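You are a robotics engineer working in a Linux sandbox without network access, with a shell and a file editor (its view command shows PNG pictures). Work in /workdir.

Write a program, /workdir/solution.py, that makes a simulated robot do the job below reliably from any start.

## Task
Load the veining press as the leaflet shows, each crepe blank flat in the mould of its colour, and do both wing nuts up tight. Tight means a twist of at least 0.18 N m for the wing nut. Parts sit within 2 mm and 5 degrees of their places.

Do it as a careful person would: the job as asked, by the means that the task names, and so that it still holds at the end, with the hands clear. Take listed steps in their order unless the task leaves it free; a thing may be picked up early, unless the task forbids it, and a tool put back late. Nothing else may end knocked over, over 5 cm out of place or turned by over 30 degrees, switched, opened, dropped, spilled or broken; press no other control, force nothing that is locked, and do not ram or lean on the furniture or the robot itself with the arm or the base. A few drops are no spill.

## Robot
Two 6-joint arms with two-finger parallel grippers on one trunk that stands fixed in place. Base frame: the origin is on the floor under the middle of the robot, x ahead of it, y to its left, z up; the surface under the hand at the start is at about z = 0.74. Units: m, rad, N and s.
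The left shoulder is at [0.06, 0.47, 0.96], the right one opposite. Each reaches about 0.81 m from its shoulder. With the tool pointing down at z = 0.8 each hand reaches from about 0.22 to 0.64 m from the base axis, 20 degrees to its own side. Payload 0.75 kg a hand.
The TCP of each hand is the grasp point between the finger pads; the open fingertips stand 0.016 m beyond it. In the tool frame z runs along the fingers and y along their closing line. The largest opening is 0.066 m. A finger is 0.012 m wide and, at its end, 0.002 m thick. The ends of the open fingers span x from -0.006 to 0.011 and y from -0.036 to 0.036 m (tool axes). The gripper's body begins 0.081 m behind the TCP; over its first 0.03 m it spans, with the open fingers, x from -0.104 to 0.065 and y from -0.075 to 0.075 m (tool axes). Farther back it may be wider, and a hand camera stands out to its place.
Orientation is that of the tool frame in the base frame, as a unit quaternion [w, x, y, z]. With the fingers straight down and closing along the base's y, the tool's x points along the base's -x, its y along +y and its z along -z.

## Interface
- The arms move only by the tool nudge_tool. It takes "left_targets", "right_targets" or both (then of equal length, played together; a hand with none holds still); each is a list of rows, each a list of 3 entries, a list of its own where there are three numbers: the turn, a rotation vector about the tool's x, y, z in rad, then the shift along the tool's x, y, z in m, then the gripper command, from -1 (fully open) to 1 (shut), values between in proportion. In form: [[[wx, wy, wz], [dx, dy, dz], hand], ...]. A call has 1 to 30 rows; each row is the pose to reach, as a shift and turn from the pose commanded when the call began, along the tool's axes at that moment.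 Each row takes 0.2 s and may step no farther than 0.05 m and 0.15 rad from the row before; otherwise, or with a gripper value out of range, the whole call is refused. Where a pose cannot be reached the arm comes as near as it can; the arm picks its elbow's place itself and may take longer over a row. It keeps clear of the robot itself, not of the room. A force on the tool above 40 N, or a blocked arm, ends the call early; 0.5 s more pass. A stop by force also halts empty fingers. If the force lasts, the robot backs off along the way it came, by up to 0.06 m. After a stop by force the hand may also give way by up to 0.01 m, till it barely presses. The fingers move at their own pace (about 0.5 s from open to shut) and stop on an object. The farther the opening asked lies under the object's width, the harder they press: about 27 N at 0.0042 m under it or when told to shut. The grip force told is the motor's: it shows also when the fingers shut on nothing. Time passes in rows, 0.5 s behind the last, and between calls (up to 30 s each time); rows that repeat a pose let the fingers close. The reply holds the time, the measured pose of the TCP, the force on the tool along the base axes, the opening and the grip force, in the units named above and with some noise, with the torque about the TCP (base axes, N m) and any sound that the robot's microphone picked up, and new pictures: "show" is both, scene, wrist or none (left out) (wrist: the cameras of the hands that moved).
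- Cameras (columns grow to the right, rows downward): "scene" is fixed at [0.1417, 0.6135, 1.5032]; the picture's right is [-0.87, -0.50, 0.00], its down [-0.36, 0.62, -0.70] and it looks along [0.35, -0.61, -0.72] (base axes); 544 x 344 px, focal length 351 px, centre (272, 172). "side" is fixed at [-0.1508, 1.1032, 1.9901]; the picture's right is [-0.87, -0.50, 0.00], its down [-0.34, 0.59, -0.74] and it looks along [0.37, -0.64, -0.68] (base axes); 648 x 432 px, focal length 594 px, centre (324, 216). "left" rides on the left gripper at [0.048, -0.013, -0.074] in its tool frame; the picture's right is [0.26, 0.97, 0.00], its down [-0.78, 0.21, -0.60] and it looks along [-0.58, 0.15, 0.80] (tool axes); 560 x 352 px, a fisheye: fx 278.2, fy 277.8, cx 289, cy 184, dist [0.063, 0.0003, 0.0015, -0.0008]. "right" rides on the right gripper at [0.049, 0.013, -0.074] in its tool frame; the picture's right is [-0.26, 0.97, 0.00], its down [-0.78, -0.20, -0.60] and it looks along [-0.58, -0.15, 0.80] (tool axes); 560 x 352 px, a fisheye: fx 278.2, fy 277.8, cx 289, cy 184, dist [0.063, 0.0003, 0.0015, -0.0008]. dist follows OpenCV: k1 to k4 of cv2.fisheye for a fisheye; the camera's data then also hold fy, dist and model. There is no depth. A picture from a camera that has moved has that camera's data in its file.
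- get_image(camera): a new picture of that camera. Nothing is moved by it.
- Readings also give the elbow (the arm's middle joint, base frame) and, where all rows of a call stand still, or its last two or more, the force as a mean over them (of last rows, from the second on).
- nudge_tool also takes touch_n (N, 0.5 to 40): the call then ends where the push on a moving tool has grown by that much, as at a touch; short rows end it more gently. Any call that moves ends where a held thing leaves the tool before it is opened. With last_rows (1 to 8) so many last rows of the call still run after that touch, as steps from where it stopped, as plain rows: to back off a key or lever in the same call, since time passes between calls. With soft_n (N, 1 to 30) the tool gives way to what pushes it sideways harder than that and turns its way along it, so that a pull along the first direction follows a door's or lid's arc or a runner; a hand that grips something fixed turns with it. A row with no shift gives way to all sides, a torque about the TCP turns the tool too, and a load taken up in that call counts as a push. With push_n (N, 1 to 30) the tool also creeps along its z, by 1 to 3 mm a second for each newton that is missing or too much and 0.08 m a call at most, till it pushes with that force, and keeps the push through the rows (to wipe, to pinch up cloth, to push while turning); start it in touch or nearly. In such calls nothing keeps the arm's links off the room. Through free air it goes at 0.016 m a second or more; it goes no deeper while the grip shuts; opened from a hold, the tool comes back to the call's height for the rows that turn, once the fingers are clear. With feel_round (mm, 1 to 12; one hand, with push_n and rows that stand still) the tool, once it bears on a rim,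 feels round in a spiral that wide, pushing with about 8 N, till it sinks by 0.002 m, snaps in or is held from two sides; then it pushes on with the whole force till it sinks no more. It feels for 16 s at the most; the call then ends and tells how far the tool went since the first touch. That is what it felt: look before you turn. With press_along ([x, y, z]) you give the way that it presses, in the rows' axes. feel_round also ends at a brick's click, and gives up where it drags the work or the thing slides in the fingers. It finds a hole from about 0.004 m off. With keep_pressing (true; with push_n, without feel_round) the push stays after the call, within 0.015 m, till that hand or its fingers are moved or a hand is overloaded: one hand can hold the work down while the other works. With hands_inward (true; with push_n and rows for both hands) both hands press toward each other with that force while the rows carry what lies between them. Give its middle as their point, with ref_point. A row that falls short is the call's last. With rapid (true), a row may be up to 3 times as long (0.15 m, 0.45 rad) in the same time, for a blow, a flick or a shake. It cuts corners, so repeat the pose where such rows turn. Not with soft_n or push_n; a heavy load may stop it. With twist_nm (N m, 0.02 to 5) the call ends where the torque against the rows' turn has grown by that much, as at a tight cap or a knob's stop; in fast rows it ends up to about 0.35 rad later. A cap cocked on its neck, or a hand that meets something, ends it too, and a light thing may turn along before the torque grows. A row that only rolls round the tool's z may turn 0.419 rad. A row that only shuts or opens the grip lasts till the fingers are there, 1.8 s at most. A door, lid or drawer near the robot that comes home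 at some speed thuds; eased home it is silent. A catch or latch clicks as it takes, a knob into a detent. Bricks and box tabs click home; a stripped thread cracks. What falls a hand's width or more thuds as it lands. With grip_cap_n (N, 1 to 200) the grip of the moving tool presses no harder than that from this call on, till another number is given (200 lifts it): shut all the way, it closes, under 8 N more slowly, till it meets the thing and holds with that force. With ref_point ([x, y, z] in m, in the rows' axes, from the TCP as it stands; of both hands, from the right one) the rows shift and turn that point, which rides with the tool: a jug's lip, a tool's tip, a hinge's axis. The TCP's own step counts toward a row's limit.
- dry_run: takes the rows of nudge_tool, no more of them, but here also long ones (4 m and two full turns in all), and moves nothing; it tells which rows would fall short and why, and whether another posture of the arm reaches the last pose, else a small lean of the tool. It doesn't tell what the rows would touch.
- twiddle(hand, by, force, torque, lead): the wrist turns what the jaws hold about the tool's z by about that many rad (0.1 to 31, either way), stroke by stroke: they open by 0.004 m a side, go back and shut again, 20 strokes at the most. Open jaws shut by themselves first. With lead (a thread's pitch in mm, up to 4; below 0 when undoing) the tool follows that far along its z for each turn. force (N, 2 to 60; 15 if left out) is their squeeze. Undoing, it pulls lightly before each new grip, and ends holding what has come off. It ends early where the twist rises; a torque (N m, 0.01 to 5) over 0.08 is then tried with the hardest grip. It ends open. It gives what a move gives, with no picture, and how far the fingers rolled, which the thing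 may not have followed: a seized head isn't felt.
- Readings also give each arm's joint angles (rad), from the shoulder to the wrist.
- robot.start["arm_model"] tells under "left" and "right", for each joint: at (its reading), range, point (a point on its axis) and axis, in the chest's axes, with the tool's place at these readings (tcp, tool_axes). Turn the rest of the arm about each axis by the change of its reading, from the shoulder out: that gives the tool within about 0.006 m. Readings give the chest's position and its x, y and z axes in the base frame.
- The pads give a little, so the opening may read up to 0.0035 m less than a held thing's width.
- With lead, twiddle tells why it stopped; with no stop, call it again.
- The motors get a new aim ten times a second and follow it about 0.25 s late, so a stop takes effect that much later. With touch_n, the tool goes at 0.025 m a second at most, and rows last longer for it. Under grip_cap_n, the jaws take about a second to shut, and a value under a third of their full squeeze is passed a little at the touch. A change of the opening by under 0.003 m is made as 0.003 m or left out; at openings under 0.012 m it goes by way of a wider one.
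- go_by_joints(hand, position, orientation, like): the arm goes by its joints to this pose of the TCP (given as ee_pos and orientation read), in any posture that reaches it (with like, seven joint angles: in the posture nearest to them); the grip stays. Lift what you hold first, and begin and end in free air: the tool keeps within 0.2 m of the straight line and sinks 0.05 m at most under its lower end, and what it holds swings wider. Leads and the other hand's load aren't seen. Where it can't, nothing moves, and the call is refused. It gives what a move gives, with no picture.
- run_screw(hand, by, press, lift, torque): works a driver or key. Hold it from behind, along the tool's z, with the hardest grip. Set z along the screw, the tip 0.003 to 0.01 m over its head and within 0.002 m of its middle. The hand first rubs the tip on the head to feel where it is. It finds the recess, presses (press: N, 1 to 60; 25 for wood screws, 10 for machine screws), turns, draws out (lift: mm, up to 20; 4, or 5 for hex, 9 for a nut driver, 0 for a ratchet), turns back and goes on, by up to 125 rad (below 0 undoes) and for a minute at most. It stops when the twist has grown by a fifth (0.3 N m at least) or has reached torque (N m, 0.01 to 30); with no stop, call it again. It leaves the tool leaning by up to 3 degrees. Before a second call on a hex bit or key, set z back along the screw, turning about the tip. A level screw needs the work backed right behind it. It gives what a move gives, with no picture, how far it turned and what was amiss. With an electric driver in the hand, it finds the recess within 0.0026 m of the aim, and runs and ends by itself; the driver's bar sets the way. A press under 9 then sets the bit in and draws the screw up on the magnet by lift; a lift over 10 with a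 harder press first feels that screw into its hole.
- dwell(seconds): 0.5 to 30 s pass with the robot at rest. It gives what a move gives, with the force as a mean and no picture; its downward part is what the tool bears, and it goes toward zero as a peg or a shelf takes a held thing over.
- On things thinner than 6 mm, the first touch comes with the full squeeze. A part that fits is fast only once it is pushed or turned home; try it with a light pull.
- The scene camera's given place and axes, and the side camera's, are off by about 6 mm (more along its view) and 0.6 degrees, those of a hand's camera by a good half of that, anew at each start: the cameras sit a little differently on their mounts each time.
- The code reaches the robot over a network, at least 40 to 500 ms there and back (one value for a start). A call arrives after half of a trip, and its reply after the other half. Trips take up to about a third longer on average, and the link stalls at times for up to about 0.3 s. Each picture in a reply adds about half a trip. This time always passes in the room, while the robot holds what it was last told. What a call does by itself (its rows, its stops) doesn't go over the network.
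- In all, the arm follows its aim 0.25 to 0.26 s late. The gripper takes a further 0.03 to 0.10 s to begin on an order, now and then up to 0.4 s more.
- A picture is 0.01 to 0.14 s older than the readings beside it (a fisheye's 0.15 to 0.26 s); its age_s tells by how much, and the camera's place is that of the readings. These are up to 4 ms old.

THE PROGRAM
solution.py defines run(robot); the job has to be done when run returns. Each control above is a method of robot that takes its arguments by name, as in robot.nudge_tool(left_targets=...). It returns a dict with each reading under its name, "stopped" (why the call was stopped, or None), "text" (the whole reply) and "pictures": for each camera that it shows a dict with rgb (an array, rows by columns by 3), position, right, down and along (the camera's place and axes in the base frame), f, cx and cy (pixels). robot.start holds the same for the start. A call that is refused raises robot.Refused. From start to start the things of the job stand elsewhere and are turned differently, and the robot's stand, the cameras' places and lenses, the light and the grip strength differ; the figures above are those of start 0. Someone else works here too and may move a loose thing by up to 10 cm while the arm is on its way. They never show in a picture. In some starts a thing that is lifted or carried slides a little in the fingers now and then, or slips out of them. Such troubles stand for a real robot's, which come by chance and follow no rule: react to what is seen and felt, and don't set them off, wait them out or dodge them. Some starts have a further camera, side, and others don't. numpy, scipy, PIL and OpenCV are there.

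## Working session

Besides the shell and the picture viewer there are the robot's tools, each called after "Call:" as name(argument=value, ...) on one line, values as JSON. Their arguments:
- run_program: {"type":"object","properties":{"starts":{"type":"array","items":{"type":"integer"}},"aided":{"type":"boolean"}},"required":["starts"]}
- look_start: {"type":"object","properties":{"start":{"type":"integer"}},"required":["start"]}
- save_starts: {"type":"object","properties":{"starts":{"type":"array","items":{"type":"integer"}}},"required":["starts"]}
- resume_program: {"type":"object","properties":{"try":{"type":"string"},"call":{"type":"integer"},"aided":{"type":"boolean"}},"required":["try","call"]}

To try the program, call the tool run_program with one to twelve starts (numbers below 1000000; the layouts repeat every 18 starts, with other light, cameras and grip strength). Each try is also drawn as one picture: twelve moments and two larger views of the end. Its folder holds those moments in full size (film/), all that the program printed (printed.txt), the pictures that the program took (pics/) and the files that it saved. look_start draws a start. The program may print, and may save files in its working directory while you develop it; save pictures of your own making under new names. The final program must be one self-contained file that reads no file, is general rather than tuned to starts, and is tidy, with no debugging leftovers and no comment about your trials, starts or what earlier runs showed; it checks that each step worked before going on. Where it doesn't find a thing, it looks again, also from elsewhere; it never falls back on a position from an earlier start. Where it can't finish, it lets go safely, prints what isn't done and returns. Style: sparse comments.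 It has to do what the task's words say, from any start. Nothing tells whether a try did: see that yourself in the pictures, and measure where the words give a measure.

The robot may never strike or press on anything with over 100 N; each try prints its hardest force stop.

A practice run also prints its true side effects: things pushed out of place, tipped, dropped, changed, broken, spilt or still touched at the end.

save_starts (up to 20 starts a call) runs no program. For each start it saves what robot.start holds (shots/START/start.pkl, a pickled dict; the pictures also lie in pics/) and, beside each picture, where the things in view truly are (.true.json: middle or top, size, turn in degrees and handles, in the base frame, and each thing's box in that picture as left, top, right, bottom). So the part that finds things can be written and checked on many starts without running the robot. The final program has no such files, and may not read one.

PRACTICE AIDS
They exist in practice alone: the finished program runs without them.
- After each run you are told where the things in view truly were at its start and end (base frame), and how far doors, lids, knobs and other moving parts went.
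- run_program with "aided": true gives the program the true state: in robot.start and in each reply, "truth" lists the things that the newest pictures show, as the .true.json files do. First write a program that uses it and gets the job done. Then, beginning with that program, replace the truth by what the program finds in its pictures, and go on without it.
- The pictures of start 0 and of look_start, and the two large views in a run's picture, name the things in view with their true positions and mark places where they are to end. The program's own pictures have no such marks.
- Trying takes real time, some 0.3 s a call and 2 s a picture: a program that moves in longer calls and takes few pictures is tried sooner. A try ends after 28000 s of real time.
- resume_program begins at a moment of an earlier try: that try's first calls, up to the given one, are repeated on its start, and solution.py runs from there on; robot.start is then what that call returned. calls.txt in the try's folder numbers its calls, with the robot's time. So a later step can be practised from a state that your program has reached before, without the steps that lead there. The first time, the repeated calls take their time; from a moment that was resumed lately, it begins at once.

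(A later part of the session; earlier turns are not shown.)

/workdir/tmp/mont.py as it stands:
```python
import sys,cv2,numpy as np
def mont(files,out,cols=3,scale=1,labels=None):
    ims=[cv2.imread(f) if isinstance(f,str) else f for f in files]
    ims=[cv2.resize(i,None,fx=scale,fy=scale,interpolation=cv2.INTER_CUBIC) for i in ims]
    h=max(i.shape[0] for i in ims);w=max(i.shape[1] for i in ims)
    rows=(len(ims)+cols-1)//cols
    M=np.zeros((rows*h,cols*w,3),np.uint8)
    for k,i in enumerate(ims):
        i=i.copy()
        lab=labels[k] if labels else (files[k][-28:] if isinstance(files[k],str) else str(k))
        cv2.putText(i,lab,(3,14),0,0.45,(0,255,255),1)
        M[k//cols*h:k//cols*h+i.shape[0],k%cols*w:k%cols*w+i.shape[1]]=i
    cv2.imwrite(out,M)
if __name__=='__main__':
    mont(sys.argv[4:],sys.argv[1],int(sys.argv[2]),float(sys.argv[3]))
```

Call:
run_program(starts=[62,50,51,52,53,54,55,56])

```text
start 62: the program ran to its end; ended at 2220 s after 1197 calls; force stops 0; side effects: none; picture: runs/084_start62/film.png
truly, at the start (base frame, m): veining press base middle [0.581, 0.029, 0.788], turned 179.0 degrees; leaf mould middle [0.557, 0.275, 0.773], turned -78.0 degrees; wired leaf blank middle [0.676, -0.292, 0.767], turned -84.0 degrees; petal mould middle [0.408, 0.244, 0.773], turned -78.0 degrees; wired petal blank middle [0.612, -0.298, 0.767], turned -84.0 degrees; cover mould middle [0.631, 0.291, 0.773], turned -78.0 degrees; pressure plate middle [0.482, 0.26, 0.773], turned -78.0 degrees; thick washer middle [0.472, -0.251, 0.767], turned -84.0 degrees; thick washer middle [0.483, -0.371, 0.767], turned -84.0 degrees; wing nut middle [0.714, -0.369, 0.766], turned -135.0 degrees; wing nut middle [0.55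, -0.407, 0.766], turned -66.0 degrees; mould board middle [0.519, 0.267, 0.753], turned -78.0 degrees; blank board middle [0.577, -0.301, 0.755], turned -84.0 degrees
truly, at the end (base frame, m): veining press base middle [0.305, -0.036, 0.788], turned -177.0 degrees; leaf mould middle [0.306, -0.037, 0.769], turned -177.0 degrees; wired leaf blank middle [0.306, -0.036, 0.773], turned 2.0 degrees; petal mould middle [0.305, -0.035, 0.783], turned -177.0 degrees; wired petal blank middle [0.305, -0.036, 0.787], turned 3.0 degrees; cover mould middle [0.306, -0.035, 0.797], turned -177.0 degrees; pressure plate middle [0.305, -0.037, 0.811], turned -177.0 degrees; thick washer middle [0.371, -0.033, 0.819], turned 52.0 degrees; thick washer middle [0.24, -0.039, 0.819], turned 70.0 degrees; wing nut middle [0.239, -0.039, 0.831], turned 5.0 degrees; wing nut middle [0.371, -0.033, 0.831], turned -25.0 degrees; mould board middle [0.519, 0.267, 0.753], turned -78.0 degrees; blank board middle [0.573, -0.302, 0.755], turned -85.0 degrees; yellow t-shirt middle [0.568, 0.568, 0.775], its own corners (two of the hem, then the upper outer ends) [[0.628, 0.593, 0.741], [0.578, 0.546, 0.741], [0.464, 0.58, 0.742], [0.544, 0.608, 0.741]], the middle of its top edge [0.553, 0.589, 0.817], 17% lying open; blue linen napkin middle [0.527, -0.61, 0.76], its own corners [[0.514, -0.612, 0.741], [0.455, -0.666, 0.741], [0.544, -0.642, 0.787], [0.643, -0.587, 0.741]], 16% lying open
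Done.

start 50: the program ran to its end; ended at 2341 s after 1041 calls; force stops 0; side effects: none; picture: runs/084_start50/film.png
truly, at the start (base frame, m): veining press base middle [0.562, -0.062, 0.788], turned 88.0 degrees; leaf mould middle [0.565, 0.248, 0.773], turned -101.0 degrees; wired leaf blank middle [0.685, -0.305, 0.767], turned -90.0 degrees; petal mould middle [0.416, 0.276, 0.773], turned -101.0 degrees; wired petal blank middle [0.62, -0.305, 0.767], turned -90.0 degrees; cover mould middle [0.64, 0.234, 0.773], turned -101.0 degrees; pressure plate middle [0.491, 0.262, 0.773], turned -101.0 degrees; thick washer middle [0.485, -0.245, 0.767], turned -90.0 degrees; thick washer middle [0.485, -0.365, 0.767], turned -90.0 degrees; wing nut middle [0.521, -0.435, 0.748], turned -18.0 degrees; wing nut middle [0.55, -0.365, 0.768], turned -90.0 degrees; mould board middle [0.528, 0.255, 0.753], turned -101.0 degrees; blank board middle [0.585, -0.305, 0.755], turned -90.0 degrees
truly, at the end (base frame, m): veining press base middle [0.301, -0.018, 0.788], turned 11.0 degrees; leaf mould middle [0.302, -0.017, 0.769], turned -170.0 degrees; wired leaf blank middle [0.302, -0.018, 0.773], turned 11.0 degrees; petal mould middle [0.302, -0.018, 0.783], turned -170.0 degrees; wired petal blank middle [0.302, -0.018, 0.787], turned 10.0 degrees; cover mould middle [0.302, -0.018, 0.797], turned -170.0 degrees; pressure plate middle [0.302, -0.018, 0.811], turned -169.0 degrees; thick washer middle [0.367, -0.006, 0.819], turned 62.0 degrees; thick washer middle [0.237, -0.03, 0.819], turned 62.0 degrees; wing nut middle [0.366, -0.006, 0.831], turned 159.0 degrees; wing nut middle [0.236, -0.03, 0.831], turned -12.0 degrees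; mould board middle [0.528, 0.255, 0.753], turned -101.0 degrees; blank board middle [0.579, -0.305, 0.755], turned -86.0 degrees; yellow t-shirt middle [0.568, 0.568, 0.775], its own corners (two of the hem, then the upper outer ends) [[0.628, 0.593, 0.741], [0.578, 0.546, 0.741], [0.464, 0.58, 0.742], [0.544, 0.608, 0.741]], the middle of its top edge [0.553, 0.589, 0.817], 17% lying open; blue linen napkin middle [0.527, -0.61, 0.76], its own corners [[0.514, -0.612, 0.741], [0.455, -0.666, 0.741], [0.544, -0.642, 0.787], [0.643, -0.587, 0.741]], 16% lying open
Done.

start 51: the program ran to its end; ended at 2187 s after 1150 calls; force stops 0; side effects: none; picture: runs/084_start51/film.png
truly, at the start (base frame, m): veining press base middle [0.572, 0.102, 0.788], turned 16.0 degrees; leaf mould middle [0.56, 0.353, 0.773], turned -71.0 degrees; wired leaf blank middle [0.685, -0.195, 0.767], turned -87.0 degrees; petal mould middle [0.417, 0.302, 0.773], turned -71.0 degrees; wired petal blank middle [0.62, -0.198, 0.767], turned -87.0 degrees; cover mould middle [0.632, 0.378, 0.773], turned -71.0 degrees; pressure plate middle [0.489, 0.328, 0.773], turned -71.0 degrees; thick washer middle [0.483, -0.145, 0.767], turned -87.0 degrees; thick washer middle [0.488, -0.265, 0.767], turned -87.0 degrees; wing nut middle [0.538, -0.315, 0.752], turned -166.0 degrees; wing nut middle [0.539, -0.238, 0.766], turned -163.0 degrees; blank board middle [0.585, -0.2, 0.755], turned -87.0 degrees
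truly, at the end (base frame, m): veining press base middle [0.302, -0.031, 0.788], turned 6.0 degrees; leaf mould middle [0.302, -0.03, 0.769], turned -174.0 degrees; wired leaf blank middle [0.302, -0.03, 0.773], turned 6.0 degrees; petal mould middle [0.302, -0.031, 0.783], turned -174.0 degrees; wired petal blank middle [0.303, -0.031, 0.787], turned 6.0 degrees; cover mould middle [0.302, -0.031, 0.797], turned -174.0 degrees; pressure plate middle [0.303, -0.031, 0.811], turned -174.0 degrees; thick washer middle [0.368, -0.025, 0.819], turned 57.0 degrees; thick washer middle [0.237, -0.038, 0.819], turned 60.0 degrees; wing nut middle [0.237, -0.037, 0.831], turned 3.0 degrees; wing nut middle [0.368, -0.024, 0.831], turned -33.0 degrees; mould board middle [0.525, 0.34, 0.753], turned -71.0 degrees; blue linen napkin middle [0.527, -0.51, 0.76], its own corners [[0.514, -0.512, 0.741], [0.455, -0.566, 0.741], [0.544, -0.542, 0.787], [0.643, -0.487, 0.741]], 16% lying open; blank board middle [0.577, -0.195, 0.755], turned -94.0 degrees; yellow t-shirt middle [0.568, 0.668, 0.775], its own corners (two of the hem, then the upper outer ends) [[0.628, 0.693, 0.741], [0.578, 0.646, 0.741], [0.464, 0.68, 0.742], [0.544, 0.708, 0.741]], the middle of its top edge [0.553, 0.689, 0.817], 17% lying open
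Done.

start 52: the program ran to its end; ended at 2612 s after 1187 calls; force stops 0; side effects: none; picture: runs/084_start52/film.png
truly, at the start (base frame, m): veining press base middle [0.582, 0.131, 0.788], turned 10.0 degrees; leaf mould middle [0.572, 0.391, 0.773], turned -80.0 degrees; wired leaf blank middle [0.675, -0.262, 0.767], turned -100.0 degrees; petal mould middle [0.422, 0.364, 0.773], turned -80.0 degrees; wired petal blank middle [0.611, -0.251, 0.767], turned -100.0 degrees; cover mould middle [0.647, 0.404, 0.773], turned -80.0 degrees; pressure plate middle [0.497, 0.377, 0.773], turned -80.0 degrees; thick washer middle [0.488, -0.17, 0.767], turned -100.0 degrees; thick washer middle [0.468, -0.288, 0.767], turned -100.0 degrees; wing nut middle [0.605, -0.131, 0.751], turned 48.0 degrees; wing nut middle [0.452, -0.328, 0.766], turned 155.0 degrees; blank board middle [0.576, -0.246, 0.755], turned -100.0 degrees; blue linen napkin middle [0.527, -0.51, 0.76], its own corners [[0.514, -0.512, 0.741], [0.455, -0.566, 0.741], [0.544, -0.542, 0.787], [0.643, -0.487, 0.741]], 16% lying open
truly, at the end (base frame, m): veining press base middle [0.308, -0.039, 0.788], turned 32.0 degrees; leaf mould middle [0.308, -0.039, 0.769], turned 32.0 degrees; wired leaf blank middle [0.308, -0.039, 0.773], turned 32.0 degrees; petal mould middle [0.308, -0.039, 0.783], turned 32.0 degrees; wired petal blank middle [0.308, -0.039, 0.787], turned 32.0 degrees; cover mould middle [0.308, -0.039, 0.797], turned 32.0 degrees; pressure plate middle [0.309, -0.038, 0.811], turned 32.0 degrees; thick washer middle [0.364, -0.004, 0.819], turned 65.0 degrees; thick washer middle [0.252, -0.072, 0.819], turned 91.0 degrees; wing nut middle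 [0.252, -0.073, 0.831], turned 3.0 degrees; wing nut middle [0.365, -0.004, 0.831], turned 0.0 degrees; blue linen napkin middle [0.527, -0.51, 0.76], its own corners [[0.514, -0.512, 0.741], [0.455, -0.566, 0.741], [0.544, -0.542, 0.787], [0.643, -0.487, 0.741]], 16% lying open; mould board middle [0.535, 0.384, 0.753], turned -80.0 degrees; blank board middle [0.574, -0.245, 0.755], turned -103.0 degrees; yellow t-shirt middle [0.568, 0.668, 0.775], its own corners (two of the hem, then the upper outer ends) [[0.628, 0.693, 0.741], [0.578, 0.646, 0.741], [0.464, 0.68, 0.742], [0.544, 0.708, 0.741]], the middle of its top edge [0.553, 0.689, 0.817], 17% lying open
Done.

start 53: the program ran to its end; ended at 2031 s after 1131 calls; force stops 0; side effects: none; picture: runs/084_start53/film.png
truly, at the start (base frame, m): veining press base middle [0.496, -0.015, 0.788], turned 132.0 degrees; leaf mould middle [0.604, 0.244, 0.773], turned -88.0 degrees; wired leaf blank middle [0.674, -0.346, 0.767], turned -99.0 degrees; petal mould middle [0.452, 0.238, 0.773], turned -88.0 degrees; wired petal blank middle [0.61, -0.335, 0.767], turned -99.0 degrees; cover mould middle [0.68, 0.246, 0.773], turned -88.0 degrees; pressure plate middle [0.528, 0.241, 0.773], turned -88.0 degrees; thick washer middle [0.486, -0.254, 0.767], turned -99.0 degrees; thick washer middle [0.467, -0.373, 0.767], turned -99.0 degrees; wing nut middle [0.476, -0.189, 0.748], turned -147.0 degrees; wing nut middle [0.551, -0.414, 0.766], turned -145.0 degrees; yellow t-shirt middle [0.568, 0.568, 0.775], its own corners (two of the hem, then the upper outer ends) [[0.628, 0.593, 0.741], [0.578, 0.546, 0.741], [0.464, 0.58, 0.742], [0.544, 0.608, 0.741]], the middle of its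 top edge [0.553, 0.589, 0.817], 17% lying open; blank board middle [0.575, -0.33, 0.755], turned -99.0 degrees
truly, at the end (base frame, m): veining press base middle [0.308, -0.024, 0.788], turned 165.0 degrees; leaf mould middle [0.308, -0.025, 0.769], turned 165.0 degrees; wired leaf blank middle [0.308, -0.025, 0.773], turned -15.0 degrees; petal mould middle [0.309, -0.024, 0.783], turned 165.0 degrees; wired petal blank middle [0.309, -0.024, 0.787], turned -15.0 degrees; cover mould middle [0.308, -0.025, 0.797], turned 165.0 degrees; pressure plate middle [0.309, -0.025, 0.811], turned 165.0 degrees; thick washer middle [0.245, -0.008, 0.819], turned 29.0 degrees; thick washer middle [0.372, -0.041, 0.819], turned 54.0 degrees; wing nut middle [0.245, -0.008, 0.831], turned -12.0 degrees; wing nut middle [0.372, -0.041, 0.831], turned -20.0 degrees; blank board middle [0.571, -0.331, 0.755], turned -101.0 degrees; yellow t-shirt middle [0.568, 0.568, 0.775], its own corners (two of the hem, then the upper outer ends) [[0.628, 0.593, 0.741], [0.578, 0.546, 0.741], [0.464, 0.58, 0.742], [0.544, 0.608, 0.741]], the middle of its top edge [0.553, 0.589, 0.817], 17% lying open; blue linen napkin middle [0.527, -0.61, 0.76], its own corners [[0.514, -0.612, 0.741], [0.455, -0.666, 0.741], [0.544, -0.642, 0.787], [0.643, -0.587, 0.741]], 16% lying open; mould board middle [0.566, 0.242, 0.753], turned -88.0 degrees
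Trouble: the right arm was stopped on its way
Done.

start 54: the program ran to its end; ended at 2628 s after 1152 calls; force stops 0; side effects: none; picture: runs/084_start54/film.png
truly, at the start (base frame, m): veining press base middle [0.572, 0.012, 0.788], turned 27.0 degrees; leaf mould middle [0.555, 0.334, 0.773], turned -81.0 degrees; wired leaf blank middle [0.673, -0.246, 0.767], turned -100.0 degrees; petal mould middle [0.405, 0.311, 0.773], turned -81.0 degrees; wired petal blank middle [0.609, -0.234, 0.767], turned -100.0 degrees; cover mould middle [0.63, 0.346, 0.773], turned -81.0 degrees; pressure plate middle [0.48, 0.323, 0.773], turned -81.0 degrees; thick washer middle [0.487, -0.151, 0.767], turned -100.0 degrees; thick washer middle [0.466, -0.27, 0.767], turned -100.0 degrees; wing nut middle [0.637, -0.146, 0.766], turned -91.0 degrees; wing nut middle [0.546, -0.324, 0.766], turned 115.0 degrees; blank board middle [0.575, -0.228, 0.755], turned -100.0 degrees; mould board middle [0.517, 0.329, 0.753], turned -81.0 degrees; blue linen napkin middle [0.527, -0.51, 0.76], its own corners [[0.515, -0.512, 0.741], [0.455, -0.566, 0.741], [0.544, -0.542, 0.787], [0.643, -0.487, 0.741]], 16% lying open
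truly, at the end (base frame, m): veining press base middle [0.306, -0.022, 0.788], turned -3.0 degrees; leaf mould middle [0.306, -0.021, 0.769], turned 177.0 degrees; wired leaf blank middle [0.306, -0.021, 0.773], turned -3.0 degrees; petal mould middle [0.305, -0.022, 0.783], turned 177.0 degrees; wired petal blank middle [0.305, -0.022, 0.787], turned -3.0 degrees; cover mould middle [0.305, -0.022, 0.797], turned 177.0 degrees; pressure plate middle [0.306, -0.022, 0.811], turned 177.0 degrees; thick washer middle [0.239, -0.018, 0.819], turned 47.0 degrees; thick washer middle [0.371, -0.025, 0.819], turned 65.0 degrees; wing nut middle [0.371, -0.025, 0.831], turned -5.0 degrees; wing nut middle [0.24, -0.018, 0.831], turned 4.0 degrees; blue linen napkin middle [0.527, -0.51, 0.76], its own corners [[0.515, -0.512, 0.741], [0.455, -0.566, 0.741], [0.544, -0.542, 0.787], [0.643, -0.487, 0.741]], 16% lying open; mould board middle [0.517, 0.329, 0.753], turned -81.0 degrees; blank board middle [0.573, -0.228, 0.755], turned -105.0 degrees; yellow t-shirt middle [0.568, 0.668, 0.775], its own corners (two of the hem, then the upper outer ends) [[0.628, 0.693, 0.741], [0.577, 0.646, 0.741], [0.464, 0.68, 0.742], [0.544, 0.708, 0.741]], the middle of its top edge [0.552, 0.689, 0.817], 17% lying open
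Done.

start 55: the program ran to its end; ended at 2185 s after 1233 calls; force stops 0; side effects: none; picture: runs/084_start55/film.png
truly, at the start (base frame, m): veining press base middle [0.535, 0.102, 0.788], turned -11.0 degrees; leaf mould middle [0.564, 0.377, 0.773], turned -86.0 degrees; wired leaf blank middle [0.682, -0.205, 0.767], turned -90.0 degrees; petal mould middle [0.413, 0.366, 0.773], turned -86.0 degrees; wired petal blank middle [0.617, -0.205, 0.767], turned -90.0 degrees; cover mould middle [0.64, 0.383, 0.773], turned -86.0 degrees; pressure plate middle [0.488, 0.371, 0.773], turned -86.0 degrees; thick washer middle [0.481, -0.146, 0.767], turned -90.0 degrees; thick washer middle [0.482, -0.266, 0.767], turned -90.0 degrees; wing nut middle [0.532, -0.089, 0.75], turned 25.0 degrees; wing nut middle [0.51, -0.302, 0.766], turned -11.0 degrees; blank board middle [0.582, -0.205, 0.755], turned -90.0 degrees; blue linen napkin middle [0.527, -0.51, 0.76], its own corners [[0.514, -0.512, 0.741], [0.455, -0.566, 0.741], [0.544, -0.542, 0.787], [0.643, -0.487, 0.741]], 16% lying open
truly, at the end (base frame, m): veining press base middle [0.309, -0.039, 0.788], turned 28.0 degrees; leaf mould middle [0.31, -0.039, 0.769], turned 28.0 degrees; wired leaf blank middle [0.311, -0.039, 0.773], turned 29.0 degrees; petal mould middle [0.309, -0.039, 0.783], turned 28.0 degrees; wired petal blank middle [0.309, -0.04, 0.787], turned 28.0 degrees; cover mould middle [0.31, -0.039, 0.797], turned 28.0 degrees; pressure plate middle [0.31, -0.039, 0.811], turned 28.0 degrees; thick washer middle [0.368, -0.009, 0.819], turned 43.0 degrees; thick washer middle [0.252, -0.07, 0.819], turned 66.0 degrees; wing nut middle [0.251,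 -0.07, 0.831], turned -2.0 degrees; wing nut middle [0.368, -0.009, 0.831], turned 45.0 degrees; mould board middle [0.526, 0.374, 0.753], turned -86.0 degrees; blue linen napkin middle [0.527, -0.51, 0.76], its own corners [[0.514, -0.512, 0.741], [0.455, -0.566, 0.741], [0.544, -0.542, 0.787], [0.643, -0.487, 0.741]], 16% lying open; blank board middle [0.579, -0.205, 0.755], turned -94.0 degrees; yellow t-shirt middle [0.568, 0.668, 0.775], its own corners (two of the hem, then the upper outer ends) [[0.628, 0.693, 0.741], [0.578, 0.646, 0.741], [0.464, 0.68, 0.742], [0.544, 0.708, 0.741]], the middle of its top edge [0.553, 0.689, 0.817], 17% lying open
Trouble: the left arm was stopped on its way
Trouble: the right arm does not reach
Done.

start 56: the program ran to its end; ended at 2692 s after 1418 calls; force stops 0; side effects: none; picture: runs/084_start56/film.png
truly, at the start (base frame, m): veining press base middle [0.496, -0.048, 0.788], turned 35.0 degrees; leaf mould middle [0.598, 0.229, 0.773], turned -87.0 degrees; wired leaf blank middle [0.677, -0.269, 0.767], turned -88.0 degrees; petal mould middle [0.446, 0.221, 0.773], turned -87.0 degrees; wired petal blank middle [0.612, -0.272, 0.767], turned -88.0 degrees; cover mould middle [0.674, 0.233, 0.773], turned -87.0 degrees; pressure plate middle [0.522, 0.225, 0.773], turned -87.0 degrees; thick washer middle [0.474, -0.217, 0.767], turned -88.0 degrees; thick washer middle [0.479, -0.337, 0.767], turned -88.0 degrees; wing nut middle [0.693, -0.334, 0.766], turned -175.0 degrees; wing nut middle [0.541, -0.394, 0.75], turned -179.0 degrees; blank board middle [0.577, -0.273, 0.755], turned -88.0 degrees; blue linen napkin middle [0.527, -0.56, 0.76], its own corners [[0.514, -0.562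, 0.741], [0.455, -0.616, 0.741], [0.544, -0.592, 0.787], [0.643, -0.537, 0.741]], 16% lying open; mould board middle [0.56, 0.227, 0.753], turned -87.0 degrees
truly, at the end (base frame, m): veining press base middle [0.305, -0.034, 0.788], turned -3.0 degrees; leaf mould middle [0.304, -0.033, 0.769], turned 177.0 degrees; wired leaf blank middle [0.305, -0.033, 0.773], turned -4.0 degrees; petal mould middle [0.304, -0.033, 0.783], turned 177.0 degrees; wired petal blank middle [0.305, -0.034, 0.787], turned -4.0 degrees; cover mould middle [0.304, -0.033, 0.797], turned 177.0 degrees; pressure plate middle [0.304, -0.034, 0.811], turned 177.0 degrees; thick washer middle [0.239, -0.03, 0.819], turned 71.0 degrees; thick washer middle [0.37, -0.038, 0.819], turned 54.0 degrees; wing nut middle [0.37, -0.038, 0.831], turned -22.0 degrees; wing nut middle [0.239, -0.03, 0.831], turned -9.0 degrees; blue linen napkin middle [0.527, -0.56, 0.76], its own corners [[0.514, -0.562, 0.741], [0.455, -0.616, 0.741], [0.544, -0.592, 0.787], [0.643, -0.537, 0.741]], 16% lying open; blank board middle [0.57, -0.267, 0.755], turned -90.0 degrees; yellow t-shirt middle [0.568, 0.618, 0.775], its own corners (two of the hem, then the upper outer ends) [[0.628, 0.643, 0.741], [0.578, 0.596, 0.741], [0.464, 0.63, 0.742], [0.544, 0.658, 0.741]], the middle of its top edge [0.553, 0.639, 0.817], 17% lying open; mould board middle [0.56, 0.227, 0.753], turned -87.0 degrees
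Done.
```

```bash
cd /workdir; for s in 53 55; do echo "--- $s"; grep -nE -B4 -A4 '!!|STOP' runs/084_start$s/dbg.txt | grep -v "twist" | cut -c1-330 | head -90; done; for s in 62 50 51 52 54 56; do echo "--- $s"; grep -E '!!|STOP' runs/084_start$s/dbg.txt | cut -c1-200; done
```

```text
--- 53
126-1421 #748    hold [-0.07 -1.14  0.89] z 822.4 open 14.8 q6 -0.47 hand [-0.28 -0.19  0.27] F [0.1, -0.5, 0.3] idle 0.07
127-1438 #760    hold [-0.42 -1.17  0.12] z 821.8 open 14.8 q6 -0.44 hand [-0.3   0.46  0.1 ] F [0.5, 1.0, 4.0] idle 0.08
128-1456 #772    hold [-0.41  0.02  0.67] z 821.2 open 14.8 q6 -0.45 hand [-0.25 -0.09  0.56] F [0.1, 0.8, -0.5] idle 0.06
129-1474 #785    hold [-0.43 -1.    0.26] z 821.0 open 14.8 q6 -0.45 hand [ 0.07 -1.2  -0.31] F [0.2, 0.3, 0.4] idle 0.06
130:1478 #786   STOP right stopped in row 10 (right hand): the torque grew by the amount asked; the commanded pose is now the measured one
131-1483 #791 run_down right -> True
132-1500 #799 nut_on_stud right -> (244.7 -7.5 820.6 yaw -169.1 tilt 0.0 roll 0)
133-1514 #807    hold [ 0.64  0.02 -0.02] z 820.6 open 14.8 q6 -2.26 hand [0.15 0.21 0.15] F [-0.9, -0.4, 6.5] idle 0.06
134-1530 #823 tighten True [0.08, 0.12, 0.07, -0.03, 0.09, 0.16, 0.25, 0.32, 0.32, 0.35, 0.43] idle 0.06
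--
136-1545 #830 measure right wing nut -> (519.1 -438.6 766.2 yaw -148.8 tilt 90.0 roll 18)
137-1545 #830 pick right wing nut at (519.1 -438.6 766.2 yaw -148.8 tilt 90.0 roll 18) toolz [-0.25 -0.15 -0.96] tooly [ 0.52 -0.86 -0.  ] seat [-0.05  6.   16.  ]
138-1561 #839    held wing nut m 0.92 moved [ 1.98 -1.09 -0.01  0.   -0.   -0.58]
139-1561 #839    picked open 10.8 vs plan [ 2.61 -0.75  0.87 -0.03 -0.07 -0.67]
140:1564 #840   STOP right stopped in row 9 (right hand): the held thing left the tool; the commanded pose is now the measured one
141-1565 #841 measure right pressure plate TROUBLE the right arm was stopped on its way
142-1565 #841 put_aside right TROUBLE the right arm was stopped on its way
143:1565 #841 !! TROUBLE the right arm was stopped on its way
144-1570 #845 recover right -> None
145-1586 #852 measure right wing nut -> (518.6 -371.5 770.7 yaw -115.7 tilt 122.0 roll 0)
146-1586 #852 pick right wing nut at (518.6 -371.5 770.7 yaw -115.7 tilt 122.0 roll 0) toolz [ 0.48 -0.23 -0.85] tooly [-0.76  0.37 -0.53] seat [ 0. -6. 16.]
147-1606 #865    held wing nut m 0.89 moved [ 1.02  0.06 -0.01  0.   -0.   -0.65]
--
168-1844 #1009    hold [-0.87 -3.14  0.62] z 822.2 open 14.8 q6 -0.45 hand [0.33 0.52 0.16] F [0.0, 0.4, 5.4] idle 0.05
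169-1857 #1017    hold [ 0.15 -0.24  0.2 ] z 821.6 open 14.8 q6 -0.45 hand [-0.25 -0.37  0.07] F [1.9, 1.7, 3.4] idle 0.05
170-1870 #1025    hold [-0.34 -1.73  0.98] z 821.0 open 14.8 q6 -0.45 hand [-0.53 -0.79 -0.51] F [1.1, 1.5, 3.0] idle 0.05
171-1886 #1036    hold [-0.63 -2.81 -0.19] z 821.0 open 14.4 q6 -0.44 hand [-0.31 -2.26 -0.81] F [0.8, 1.7, 7.1] idle 0.04
172:1890 #1037   STOP right stopped in row 9 (right hand): the torque grew by the amount asked; the commanded pose is now the measured one
173-1896 #1042 run_down right -> True
174-1915 #1051 nut_on_stud right -> (373.8 -46.1 820.3 yaw 172.2 tilt 0.0 roll 0)
175-1929 #1060    hold [ 0.08 -0.35 -0.5 ] z 820.3 open 14.8 q6 -2.17 hand [-0.7  -0.66  0.21] F [-1.1, -0.1, 7.2] idle 0.04
176-1944 #1076 tighten True [0.13, 0.05, 0.1, 0.01, -0.01, 0.15, 0.25, 0.27, 0.37, 0.38, 0.43] idle 0.04
--- 55
67- 894 #457 measure left cover mould -> (638.5 384.4 766.5 yaw 94.5 tilt 0.2 roll -0)
68- 894 #457 pick left cover mould at (638.5 384.4 766.5 yaw 94.5 tilt 0.2 roll -0) toolz [ 0.01 -0.1  -0.99] tooly [-1.   -0.08  0.  ] seat [ 0.3   0.   13.01]
69- 913 #469    held cover mould m 0.96 moved [ 0.6   0.88 -0.85 -0.23 -0.03 -0.09]
70- 913 #469    picked open 49.3 vs plan [ 0.45  0.04 -0.16 -0.25 -0.15 -0.04]
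71: 915 #470   STOP left stopped in row 5 (left hand): the held thing left the tool; the commanded pose is now the measured one
72: 916 #471 !! TROUBLE the left arm was stopped on its way
73- 920 #475 recover left -> None
74- 944 #487 measure_leaning left cover mould -> (637.6 385.8 764.2 yaw 84.8 tilt 2.3 roll 2)
75- 944 #487 measure left cover mould -> (637.6 385.8 764.2 yaw 84.8 tilt 2.3 roll 2)
76- 944 #487 pick left cover mould at (637.6 385.8 764.2 yaw 84.8 tilt 2.3 roll 2) toolz [ 0.02 -0.07 -1.  ] tooly [-1.    0.09 -0.02] seat [ 0.3   0.   13.01]
--
120-1322 #699 pick right wing nut at (313.0 -34.7 817.7 yaw -167.4 tilt 0.0 roll 0) toolz [ 0.  0. -1.] tooly [-0.22  0.98  0.  ] seat [ 0.  0. 19.]
121-1343 #711    picked open 14.7 vs plan [ 0.06  0.05 -0.21 -0.29  0.03 -0.4 ]
122-1346 #713    held wing nut m 0.68 moved [ 0.03 -0.79  3.4   0.26 19.61  4.02]
123-1352 #716 locate_press right (311.8 -35.1 740.0 yaw 28.5 tilt 0.0 roll 0) moved [ 0.65 -0.09 -0.04] strain 0.010
124:1365 #720 !! TROUBLE the right arm does not reach
125-1377 #725    held: LOST
126-1382 #727    held: LOST
127-1382 #727 measure right pressure plate -> (311.4 -35.2 804.0 yaw 28.5 tilt 0.0 roll 0)
128-1382 #727 locate_top right (311.4 -35.2 740.0 yaw 28.5 tilt 0.0 roll 0) moved [-0.37 -0.08 -0.06] strain 0.010
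--
150-1651 #895    hold [-0.05  0.1   0.33] z 822.1 open 14.7 q6 -0.44 hand [-0.56 -0.76  0.27] F [-0.4, 0.2, 3.0] idle 0.06
151-1665 #904    hold [ 0.21 -1.06  0.57] z 821.5 open 14.7 q6 -0.45 hand [-0.39 -0.06 -0.58] F [1.1, 1.5, 2.3] idle 0.04
152-1679 #913    hold [-0.3  -0.24  1.26] z 821.0 open 14.7 q6 -0.47 hand [ 0.02  0.   -0.21] F [1.1, 1.1, 2.4] idle 0.06
153-1691 #921    hold [-0.55 -0.65  0.8 ] z 821.0 open 14.7 q6 -0.46 hand [ 0.14 -0.61 -0.55] F [0.3, 1.1, 2.7] idle 0.10
154:1693 #922   STOP right stopped in row 4 (right hand): the torque grew by the amount asked; the commanded pose is now the measured one
155-1699 #927 run_down right -> True
156-1712 #935 nut_on_stud right -> (368.6 -6.3 821.2 yaw 67.6 tilt 0.0 roll 0)
157-1726 #944    hold [-0.21  0.02  0.19] z 821.2 open 14.9 q6 -0.24 hand [ 0.21 -0.36  0.16] F [0.8, 0.6, 8.2] idle 0.10
158-1742 #962 tighten True [0.11, 0.07, 0.05, -0.02, 0.0, 0.12, 0.2, 0.28, 0.28, 0.34, 0.4, 0.42, 0.5] idle 0.10
--
180-2011 #1116    hold [ 0.33 -0.01 -0.1 ] z 822.3 open 14.7 q6 -0.45 hand [-0.08  0.27  0.88] F [-0.4, -0.1, 5.4] idle 0.04
181-2025 #1125    hold [-0.18 -0.03  0.13] z 821.7 open 14.7 q6 -0.43 hand [-0.06  0.31  0.51] F [-0.1, 0.0, 3.7] idle 0.05
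182-2038 #1134    hold [-0.08  0.    1.53] z 821.1 open 14.7 q6 -0.47 hand [0.15 0.25 0.59] F [0.5, 0.9, 8.0] idle 0.06
183-2054 #1145    hold [-0.13 -0.5   0.62] z 821.0 open 14.7 q6 -0.46 hand [ 0.13 -0.12  0.19] F [0.5, -0.2, 5.3] idle 0.05
184:2057 #1146   STOP right stopped in row 10 (right hand): the torque grew by the amount asked; the commanded pose is now the measured one
185-2063 #1151 run_down right -> True
186-2076 #1158 nut_on_stud right -> (251.9 -68.7 821.1 yaw -170.1 tilt 0.0 roll -0)
187-2090 #1165    hold [ 0.72 -0.13 -0.71] z 821.1 open 14.7 q6 -2.21 hand [ 0.52  0.04 -0.79] F [0.4, 0.3, 5.9] idle 0.05
188-2103 #1180 tighten True [0.14, 0.09, -0.01, 0.01, 0.09, 0.15, 0.29, 0.34, 0.35, 0.45] idle 0.05
--- 62
1649 #870   STOP right stopped in row 11 (right hand): the torque grew by the amount asked; the commanded pose is now the measured one
2076 #1104   STOP right stopped in row 10 (right hand): the torque grew by the amount asked; the commanded pose is now the measured one
--- 50
1403 #590   STOP right stopped in row 1 (right hand): the held thing left the tool; the commanded pose is now the measured one
1772 #757   STOP right stopped in row 10 (right hand): the torque grew by the amount asked; the commanded pose is now the measured one
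2153 #945   STOP right stopped in row 11 (right hand): the torque grew by the amount asked; the commanded pose is now the measured one
--- 51
1622 #831   STOP right stopped in row 12 (right hand): the torque grew by the amount asked; the commanded pose is now the measured one
2040 #1061   STOP right stopped in row 10 (right hand): the torque grew by the amount asked; the commanded pose is now the measured one
--- 52
1605 #701   STOP right stopped in row 1 (right hand): the held thing left the tool; the commanded pose is now the measured one
2005 #879   STOP right stopped in row 10 (right hand): the torque grew by the amount asked; the commanded pose is now the measured one
2442 #1096   STOP right stopped in row 10 (right hand): the torque grew by the amount asked; the commanded pose is now the measured one
--- 54
1964 #834   STOP right stopped in row 10 (right hand): the torque grew by the amount asked; the commanded pose is now the measured one
2457 #1066   STOP right stopped in row 10 (right hand): the torque grew by the amount asked; the commanded pose is now the measured one
--- 56
2088 #1091   STOP right stopped in row 11 (right hand): the torque grew by the amount asked; the commanded pose is now the measured one
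2526 #1321   STOP right stopped in row 12 (right hand): the torque grew by the amount asked; the commanded pose is now the measured one
```

```bash
cd /workdir; sed -n 112,148p runs/084_start55/dbg.txt | cut -c1-260; echo; grep -n -B6 -A6 "held thing left" runs/084_start50/dbg.txt | cut -c1-220;  grep -n -B6 -A6 "held thing left" runs/084_start52/dbg.txt | cut -c1-220
```

```text
1283 #681    held wing nut m 0.94 moved [ 1.1   0.15  2.62  1.4  -7.04 -0.22]
1283 #681    picked open 10.7 vs plan [ 1.96 -0.88  2.49  1.68 -6.76 -0.41]
1288 #683    held wing nut m 0.97 moved [ 0.06 -1.21 -0.01  0.    0.   -0.61]
1291 #685 measure right pressure plate -> (311.1 -35.0 804.0 yaw 28.6 tilt 0.0 roll 0)
1291 #685 locate_top right (311.1 -35.0 740.0 yaw 28.6 tilt 0.0 roll 0) moved [-0.56  0.3   0.02] strain 0.010
1291 #685 setting_down nut (311.1 -35.0 821.6 yaw -162.8 tilt 27.0 roll 0) toolz [-0.25  0.86 -0.45] q [0.69 0.62 1.92 1.59 0.97 2.25]
1306 #692 put_aside right -> None
1322 #699 measure right wing nut -> (313.0 -34.7 817.7 yaw -167.4 tilt 0.0 roll -0)
1322 #699 pick right wing nut at (313.0 -34.7 817.7 yaw -167.4 tilt 0.0 roll 0) toolz [ 0.  0. -1.] tooly [-0.22  0.98  0.  ] seat [ 0.  0. 19.]
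1343 #711    picked open 14.7 vs plan [ 0.06  0.05 -0.21 -0.29  0.03 -0.4 ]
1346 #713    held wing nut m 0.68 moved [ 0.03 -0.79  3.4   0.26 19.61  4.02]
1352 #716 locate_press right (311.8 -35.1 740.0 yaw 28.5 tilt 0.0 roll 0) moved [ 0.65 -0.09 -0.04] strain 0.010
1365 #720 !! TROUBLE the right arm does not reach
1377 #725    held: LOST
1382 #727    held: LOST
1382 #727 measure right pressure plate -> (311.4 -35.2 804.0 yaw 28.5 tilt 0.0 roll 0)
1382 #727 locate_top right (311.4 -35.2 740.0 yaw 28.5 tilt 0.0 roll 0) moved [-0.37 -0.08 -0.06] strain 0.010
1382 #727 setting_down nut (311.4 -35.2 818.0 yaw -174.0 tilt 0.0 roll -0) toolz [ 0.33  0.04 -0.94] q [ 1.18  0.55  1.58 -0.41  0.89  1.2 ]
1396 #734 put_aside right -> None
1397 #735 recover right -> None
1411 #743 measure right wing nut -> (309.3 -35.0 817.9 yaw -14.5 tilt 0.0 roll 0)
1411 #743 pick right wing nut at (309.3 -35.0 817.9 yaw -14.5 tilt 0.0 roll 0) toolz [ 0.  0. -1.] tooly [0.25 0.97 0.  ] seat [ 0.  0. 19.]
1432 #755    picked open 14.7 vs plan [-0.2  -0.01  1.28  0.06  0.09 -0.48]
1435 #757    held wing nut m 0.72 moved [ 2.63  0.52 -3.17 -0.4   3.77  0.5 ]
1440 #759 locate_press right (311.9 -35.2 740.0 yaw 28.5 tilt 0.0 roll 0) moved [0.49 0.01 0.01] strain 0.010
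1457 #766    hover miss 0.32
1459 #768    held wing nut m 0.70 moved [-3.61 -0.44  4.16 -0.63 -5.06 -0.35]
1469 #775    hover miss 0.13
1501 #792 nut_on_stud right -> (369.9 -4.5 827.7 yaw 81.1 tilt 0.0 roll 0)
1515 #803    hold [-0.01  0.19 -0.65] z 827.7 open 14.7 q6 -0.46 hand [-0.29 -0.17  1.42] F [1.0, 0.2, 1.9] idle 0.10
1529 #812    hold [-0.31 -0.09  0.07] z 827.1 open 14.7 q6 -0.45 hand [0.2  0.62 0.66] F [1.5, 2.5, 5.4] idle 0.08
1546 #824    hold [ 0.08 -0.17  1.07] z 826.5 open 14.7 q6 -0.46 hand [-0.05  0.26  0.19] F [0.4, 0.2, 1.4] idle 0.07
1559 #832    hold [-0.07 -0.09  0.95] z 825.9 open 14.7 q6 -0.45 hand [-0.21 -0.14  1.04] F [0.6, 0.1, 2.5] idle 0.05
1575 #843    hold [-0.06  0.39  0.62] z 825.2 open 14.7 q6 -0.46 hand [-0.08  0.16  0.08] F [0.6, -0.3, 3.8] idle 0.03
1589 #852    hold [ 0.16 -0.12  1.09] z 824.6 open 14.9 q6 -0.47 hand [-0.52 -0.36 -0.51] F [-1.0, 0.8, 3.1] idle 0.04
1604 #862    hold [-0.18  0.12  0.27] z 824.0 open 14.9 q6 -0.44 hand [-0.23 -0.06 -0.53] F [-0.6, -0.5, 3.3] idle 0.05
1618 #871    hold [-0.28 -0.25  0.91] z 823.3 open 14.9 q6 -0.46 hand [-0.08  0.4  -0.57] F [0.7, 0.1, 1.5] idle 0.03

94-1338 #560    hover miss 0.39
95-1340 #562    held washer m 0.98 moved [ 0.28 -0.1  -0.    0.6   5.84 -0.02]
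96-1361 #572 measure right washer -> (239.8 -28.6 818.9 yaw 62.4 tilt 1.7 roll 0)
97-1361 #572 == put_washer_1 OK
98-1381 #579 measure right wing nut -> (523.4 -428.3 746.8 yaw 161.7 tilt 84.8 roll 4)
99-1381 #579 pick right wing nut at (523.4 -428.3 746.8 yaw 161.7 tilt 84.8 roll 4) toolz [-0. -0. -1.] tooly [-0.98 -0.2  -0.  ] seat [-7.83 -4.37  8.13]
100:1403 #590   STOP right stopped in row 1 (right hand): the held thing left the tool; the commanded pose is now the measured one
101-1406 #592    held: LOST
102-1406 #592    picked open 14.2 vs plan [-1.48  1.44  2.3  -0.63 -0.12 -0.21]
103-1416 #594    held: LOST
104-1428 #597    held: LOST
105-1428 #597 measure right pressure plate -> (304.5 -16.7 804.0 yaw 11.4 tilt 0.0 roll -0)
106-1428 #597 locate_top right (304.5 -16.7 740.0 yaw 11.4 tilt 0.0 roll -0) moved [ 0.06 -0.89  0.1 ] strain 0.010
106-1539 #675 measure right washer -> (255.1 -73.4 818.6 yaw 85.9 tilt 0.7 roll 0)
107-1539 #675 == put_washer_1 OK
108-1554 #681 measure right wing nut -> None
109-1577 #690 measure right wing nut -> (425.3 -355.6 748.4 yaw -10.9 tilt 90.0 roll -17)
110-1577 #690 find right wing nut -> (425.3 -355.6 748.4 yaw -10.9 tilt 90.0 roll -17)
111-1577 #690 pick right wing nut at (425.3 -355.6 748.4 yaw -10.9 tilt 90.0 roll -17) toolz [ 0.02  0.1  -1.  ] tooly [-0.98  0.2   0.  ] seat [-8.95  0.05  9.5 ]
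112:1605 #701   STOP right stopped in row 1 (right hand): the held thing left the tool; the commanded pose is now the measured one
113-1608 #703    held: LOST
114-1608 #703    picked open 12.0 vs plan [-0.02  2.93  1.25 -0.35  0.35 -0.37]
115-1616 #706    held: LOST
116-1629 #710    held: LOST
117-1629 #710 measure right pressure plate -> (311.9 -38.8 804.0 yaw 31.7 tilt 0.0 roll -0)
118-1629 #710 locate_top right (311.9 -38.8 740.0 yaw 31.7 tilt 0.0 roll -0) moved [ 0.48  0.77 -0.09] strain 0.009
```

View /workdir/runs/084_start55/film.png

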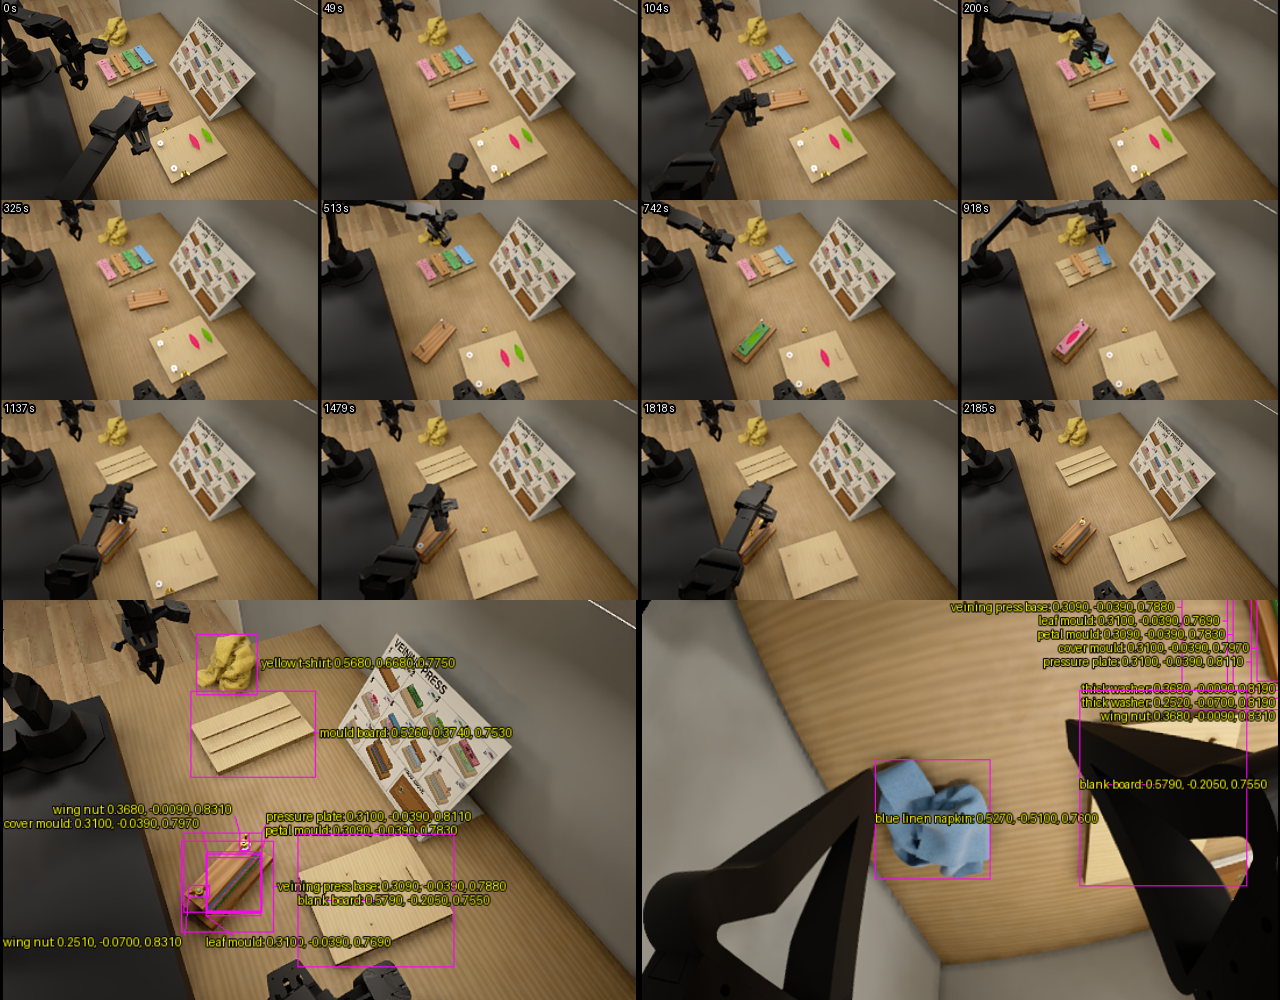

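```bash
cd /workdir; cat tmp/off.py; cat tmp/a8.py; sed -n 1,200p dev/setup.py | cut -c1-240 | grep -n "held" 
```

```text
import pickle,sys,time,glob
sys.path.insert(0,'/workdir/tmp')
from mont import mont
for f in sorted(glob.glob('/workdir/src/p[0-8]*.py')): exec(compile(open(f).read(),f,'exec'))
np.set_printoptions(precision=2,suppress=True,linewidth=200)
def err(a,b): return np.r_[(a[:3,3]-b[:3,3])*1e3,np.degrees(rotvec(a@inverse(b)))]
class R:
    def __init__(s,start): s.start=start
def draw(view,items=(),sc=1,mask=False):
    im=np.clip(view.image[...,::-1]*170,0,255).astype(np.uint8)
    if mask: im[view.clear<0.5]=(80,0,80)
    im=cv2.resize(im,None,fx=sc,fy=sc,interpolation=cv2.INTER_CUBIC)
    for shape,pose in items:
        E=shape.edges(apply(inverse(pose),view.place()[:3,3]))
        for u in view.project(apply(pose,E[:,:3])):
            x,y=np.round((u+.5)*sc-.5).astype(int)
            if 0<=x<im.shape[1] and 0<=y<im.shape[0]: im[y,x]=(0,0,255) if shape.colour not in('magenta',) else (255,255,0)
    return im
class FakeArm(Arm):
    def __init__(s,d,errors=None):
        s.side=d['side'];s.sign=1 if s.side=='left' else -1;s.shoulder=np.array([0.06,0.47*s.sign,0.96]);s.errors=d['errors'] if errors is None else errors
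        s.errors=np.pad(s.errors,(0,21-len(s.errors)))
        s.seat=d['seat'];s.table_tones=d['tones'];s.opening=d['opening']
        s.q=d['q'] if 'q' in d else solve_joints(s.shoulder,camera_of(d['pic'])@inverse(s.seat))
def load(run):
    import os
    if run=='last': run=sorted(glob.glob('/workdir/runs/*'),key=os.path.getmtime)[-1]
    return pickle.load(open(run+'/log.pkl','rb'))
def view_at(L,n,side=None,errors=None):
    d=[v for v in L['views'] if v['n']<=n and v['seat'] is not None and side in(None,v['side'])][-1]
    if np.ndim(d['pic']['rgb'])<3: d=dict(d,pic=dict(d['pic'],rgb=cv2.imdecode(d['pic']['rgb'],1)))
    v=View(d['pic'],FakeArm(d,errors));v.n=d['n'];v.opening=d['opening'];return v
def views_in(L,a,b):
    ns=[v['n'] for v in L['views'] if a<=v['n']<=b and v['seat'] is not None]
    return [view_at(L,n) for n in ns if n+1 not in ns]
def crop(view,items,centre,half,sc):
    im=draw(view,items,sc);u=((view.project(np.array(centre))+.5)*sc).astype(int);h=half*sc
    im=cv2.copyMakeBorder(im,h,h,h,h,0);u=np.clip(u,0,[im.shape[1]-2*h,im.shape[0]-2*h]);return im[u[1]:u[1]+2*h,u[0]:u[0]+2*h]
exec(open('tmp/off.py').read())
L=load('runs/082_start42')
press=flat(0.3121,-0.0128,0.74,np.radians(172))
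seat=None
ims=[]
for pair in ((347,349),(390,392),(398,400),(406,408),(416,419)):
    vs=[view_at(L,n) for n in pair]
    for v in vs:
        for yaw in (0,np.pi):
            p=held_pose(PETAL_MOULD,v,grasp_seat(yaw,-0.1,0,(0,0,-0.003)))
            if p is not None: break
        v.paint(apply(p,PETAL_MOULD.hull),0)
    st=Studs(0.036)
    p,m,s=fit(st,press,vs,LEVEL,(10,6,4,2,1.5))
    print(pair,err(p,press),'m %.2f s %.2f'%(m,s),[('%.2f %.2f'%fit(st,p,[v],np.full(6,1e-6),(1.5,))[1:]) for v in vs],[('%.2f %.2f'%fit(st,p,[v],LEVEL,(3,2,1.5))[1:]) for v in vs])
    for v in vs:
        for k in range(2):
            ims.append(crop(v,[(st,p)],apply(p,STUDS[k]+0.083*Z),40,4))
cv2.imwrite('tmp/a.png',np.vstack([np.hstack(ims[i:i+4]) for i in range(0,len(ims),4)]))
24:    for a in(J.left,J.right): S[a.side]={k:v for k,v in a.__dict__.items() if k not in('robot','groups','view','reply','held')}
31:        a=Arm.__new__(Arm);a.__dict__.update(S[side]);a.pinched=a.pressing=0;a.robot=robot;a.groups=[];a.view=a.held=None;a.reply=robot.start;a.read(robot.start);setattr(J,side,a)
37:_hp=held_pose
38:def held_pose(shape,view,seat):
40:    if p is None: D('   held: LOST');return p
42:    if m<0.6 or abs(e[:3]).max()>0.8 or abs(e).max()>3: D('   held',shape.name,'m %.2f'%m,'moved',e)
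47:    _pick(self,arm,shape,pose,seat,*a);D('   picked open %.1f'%(arm.opening*1e3),'vs plan',err(arm.held[1],seat))
```

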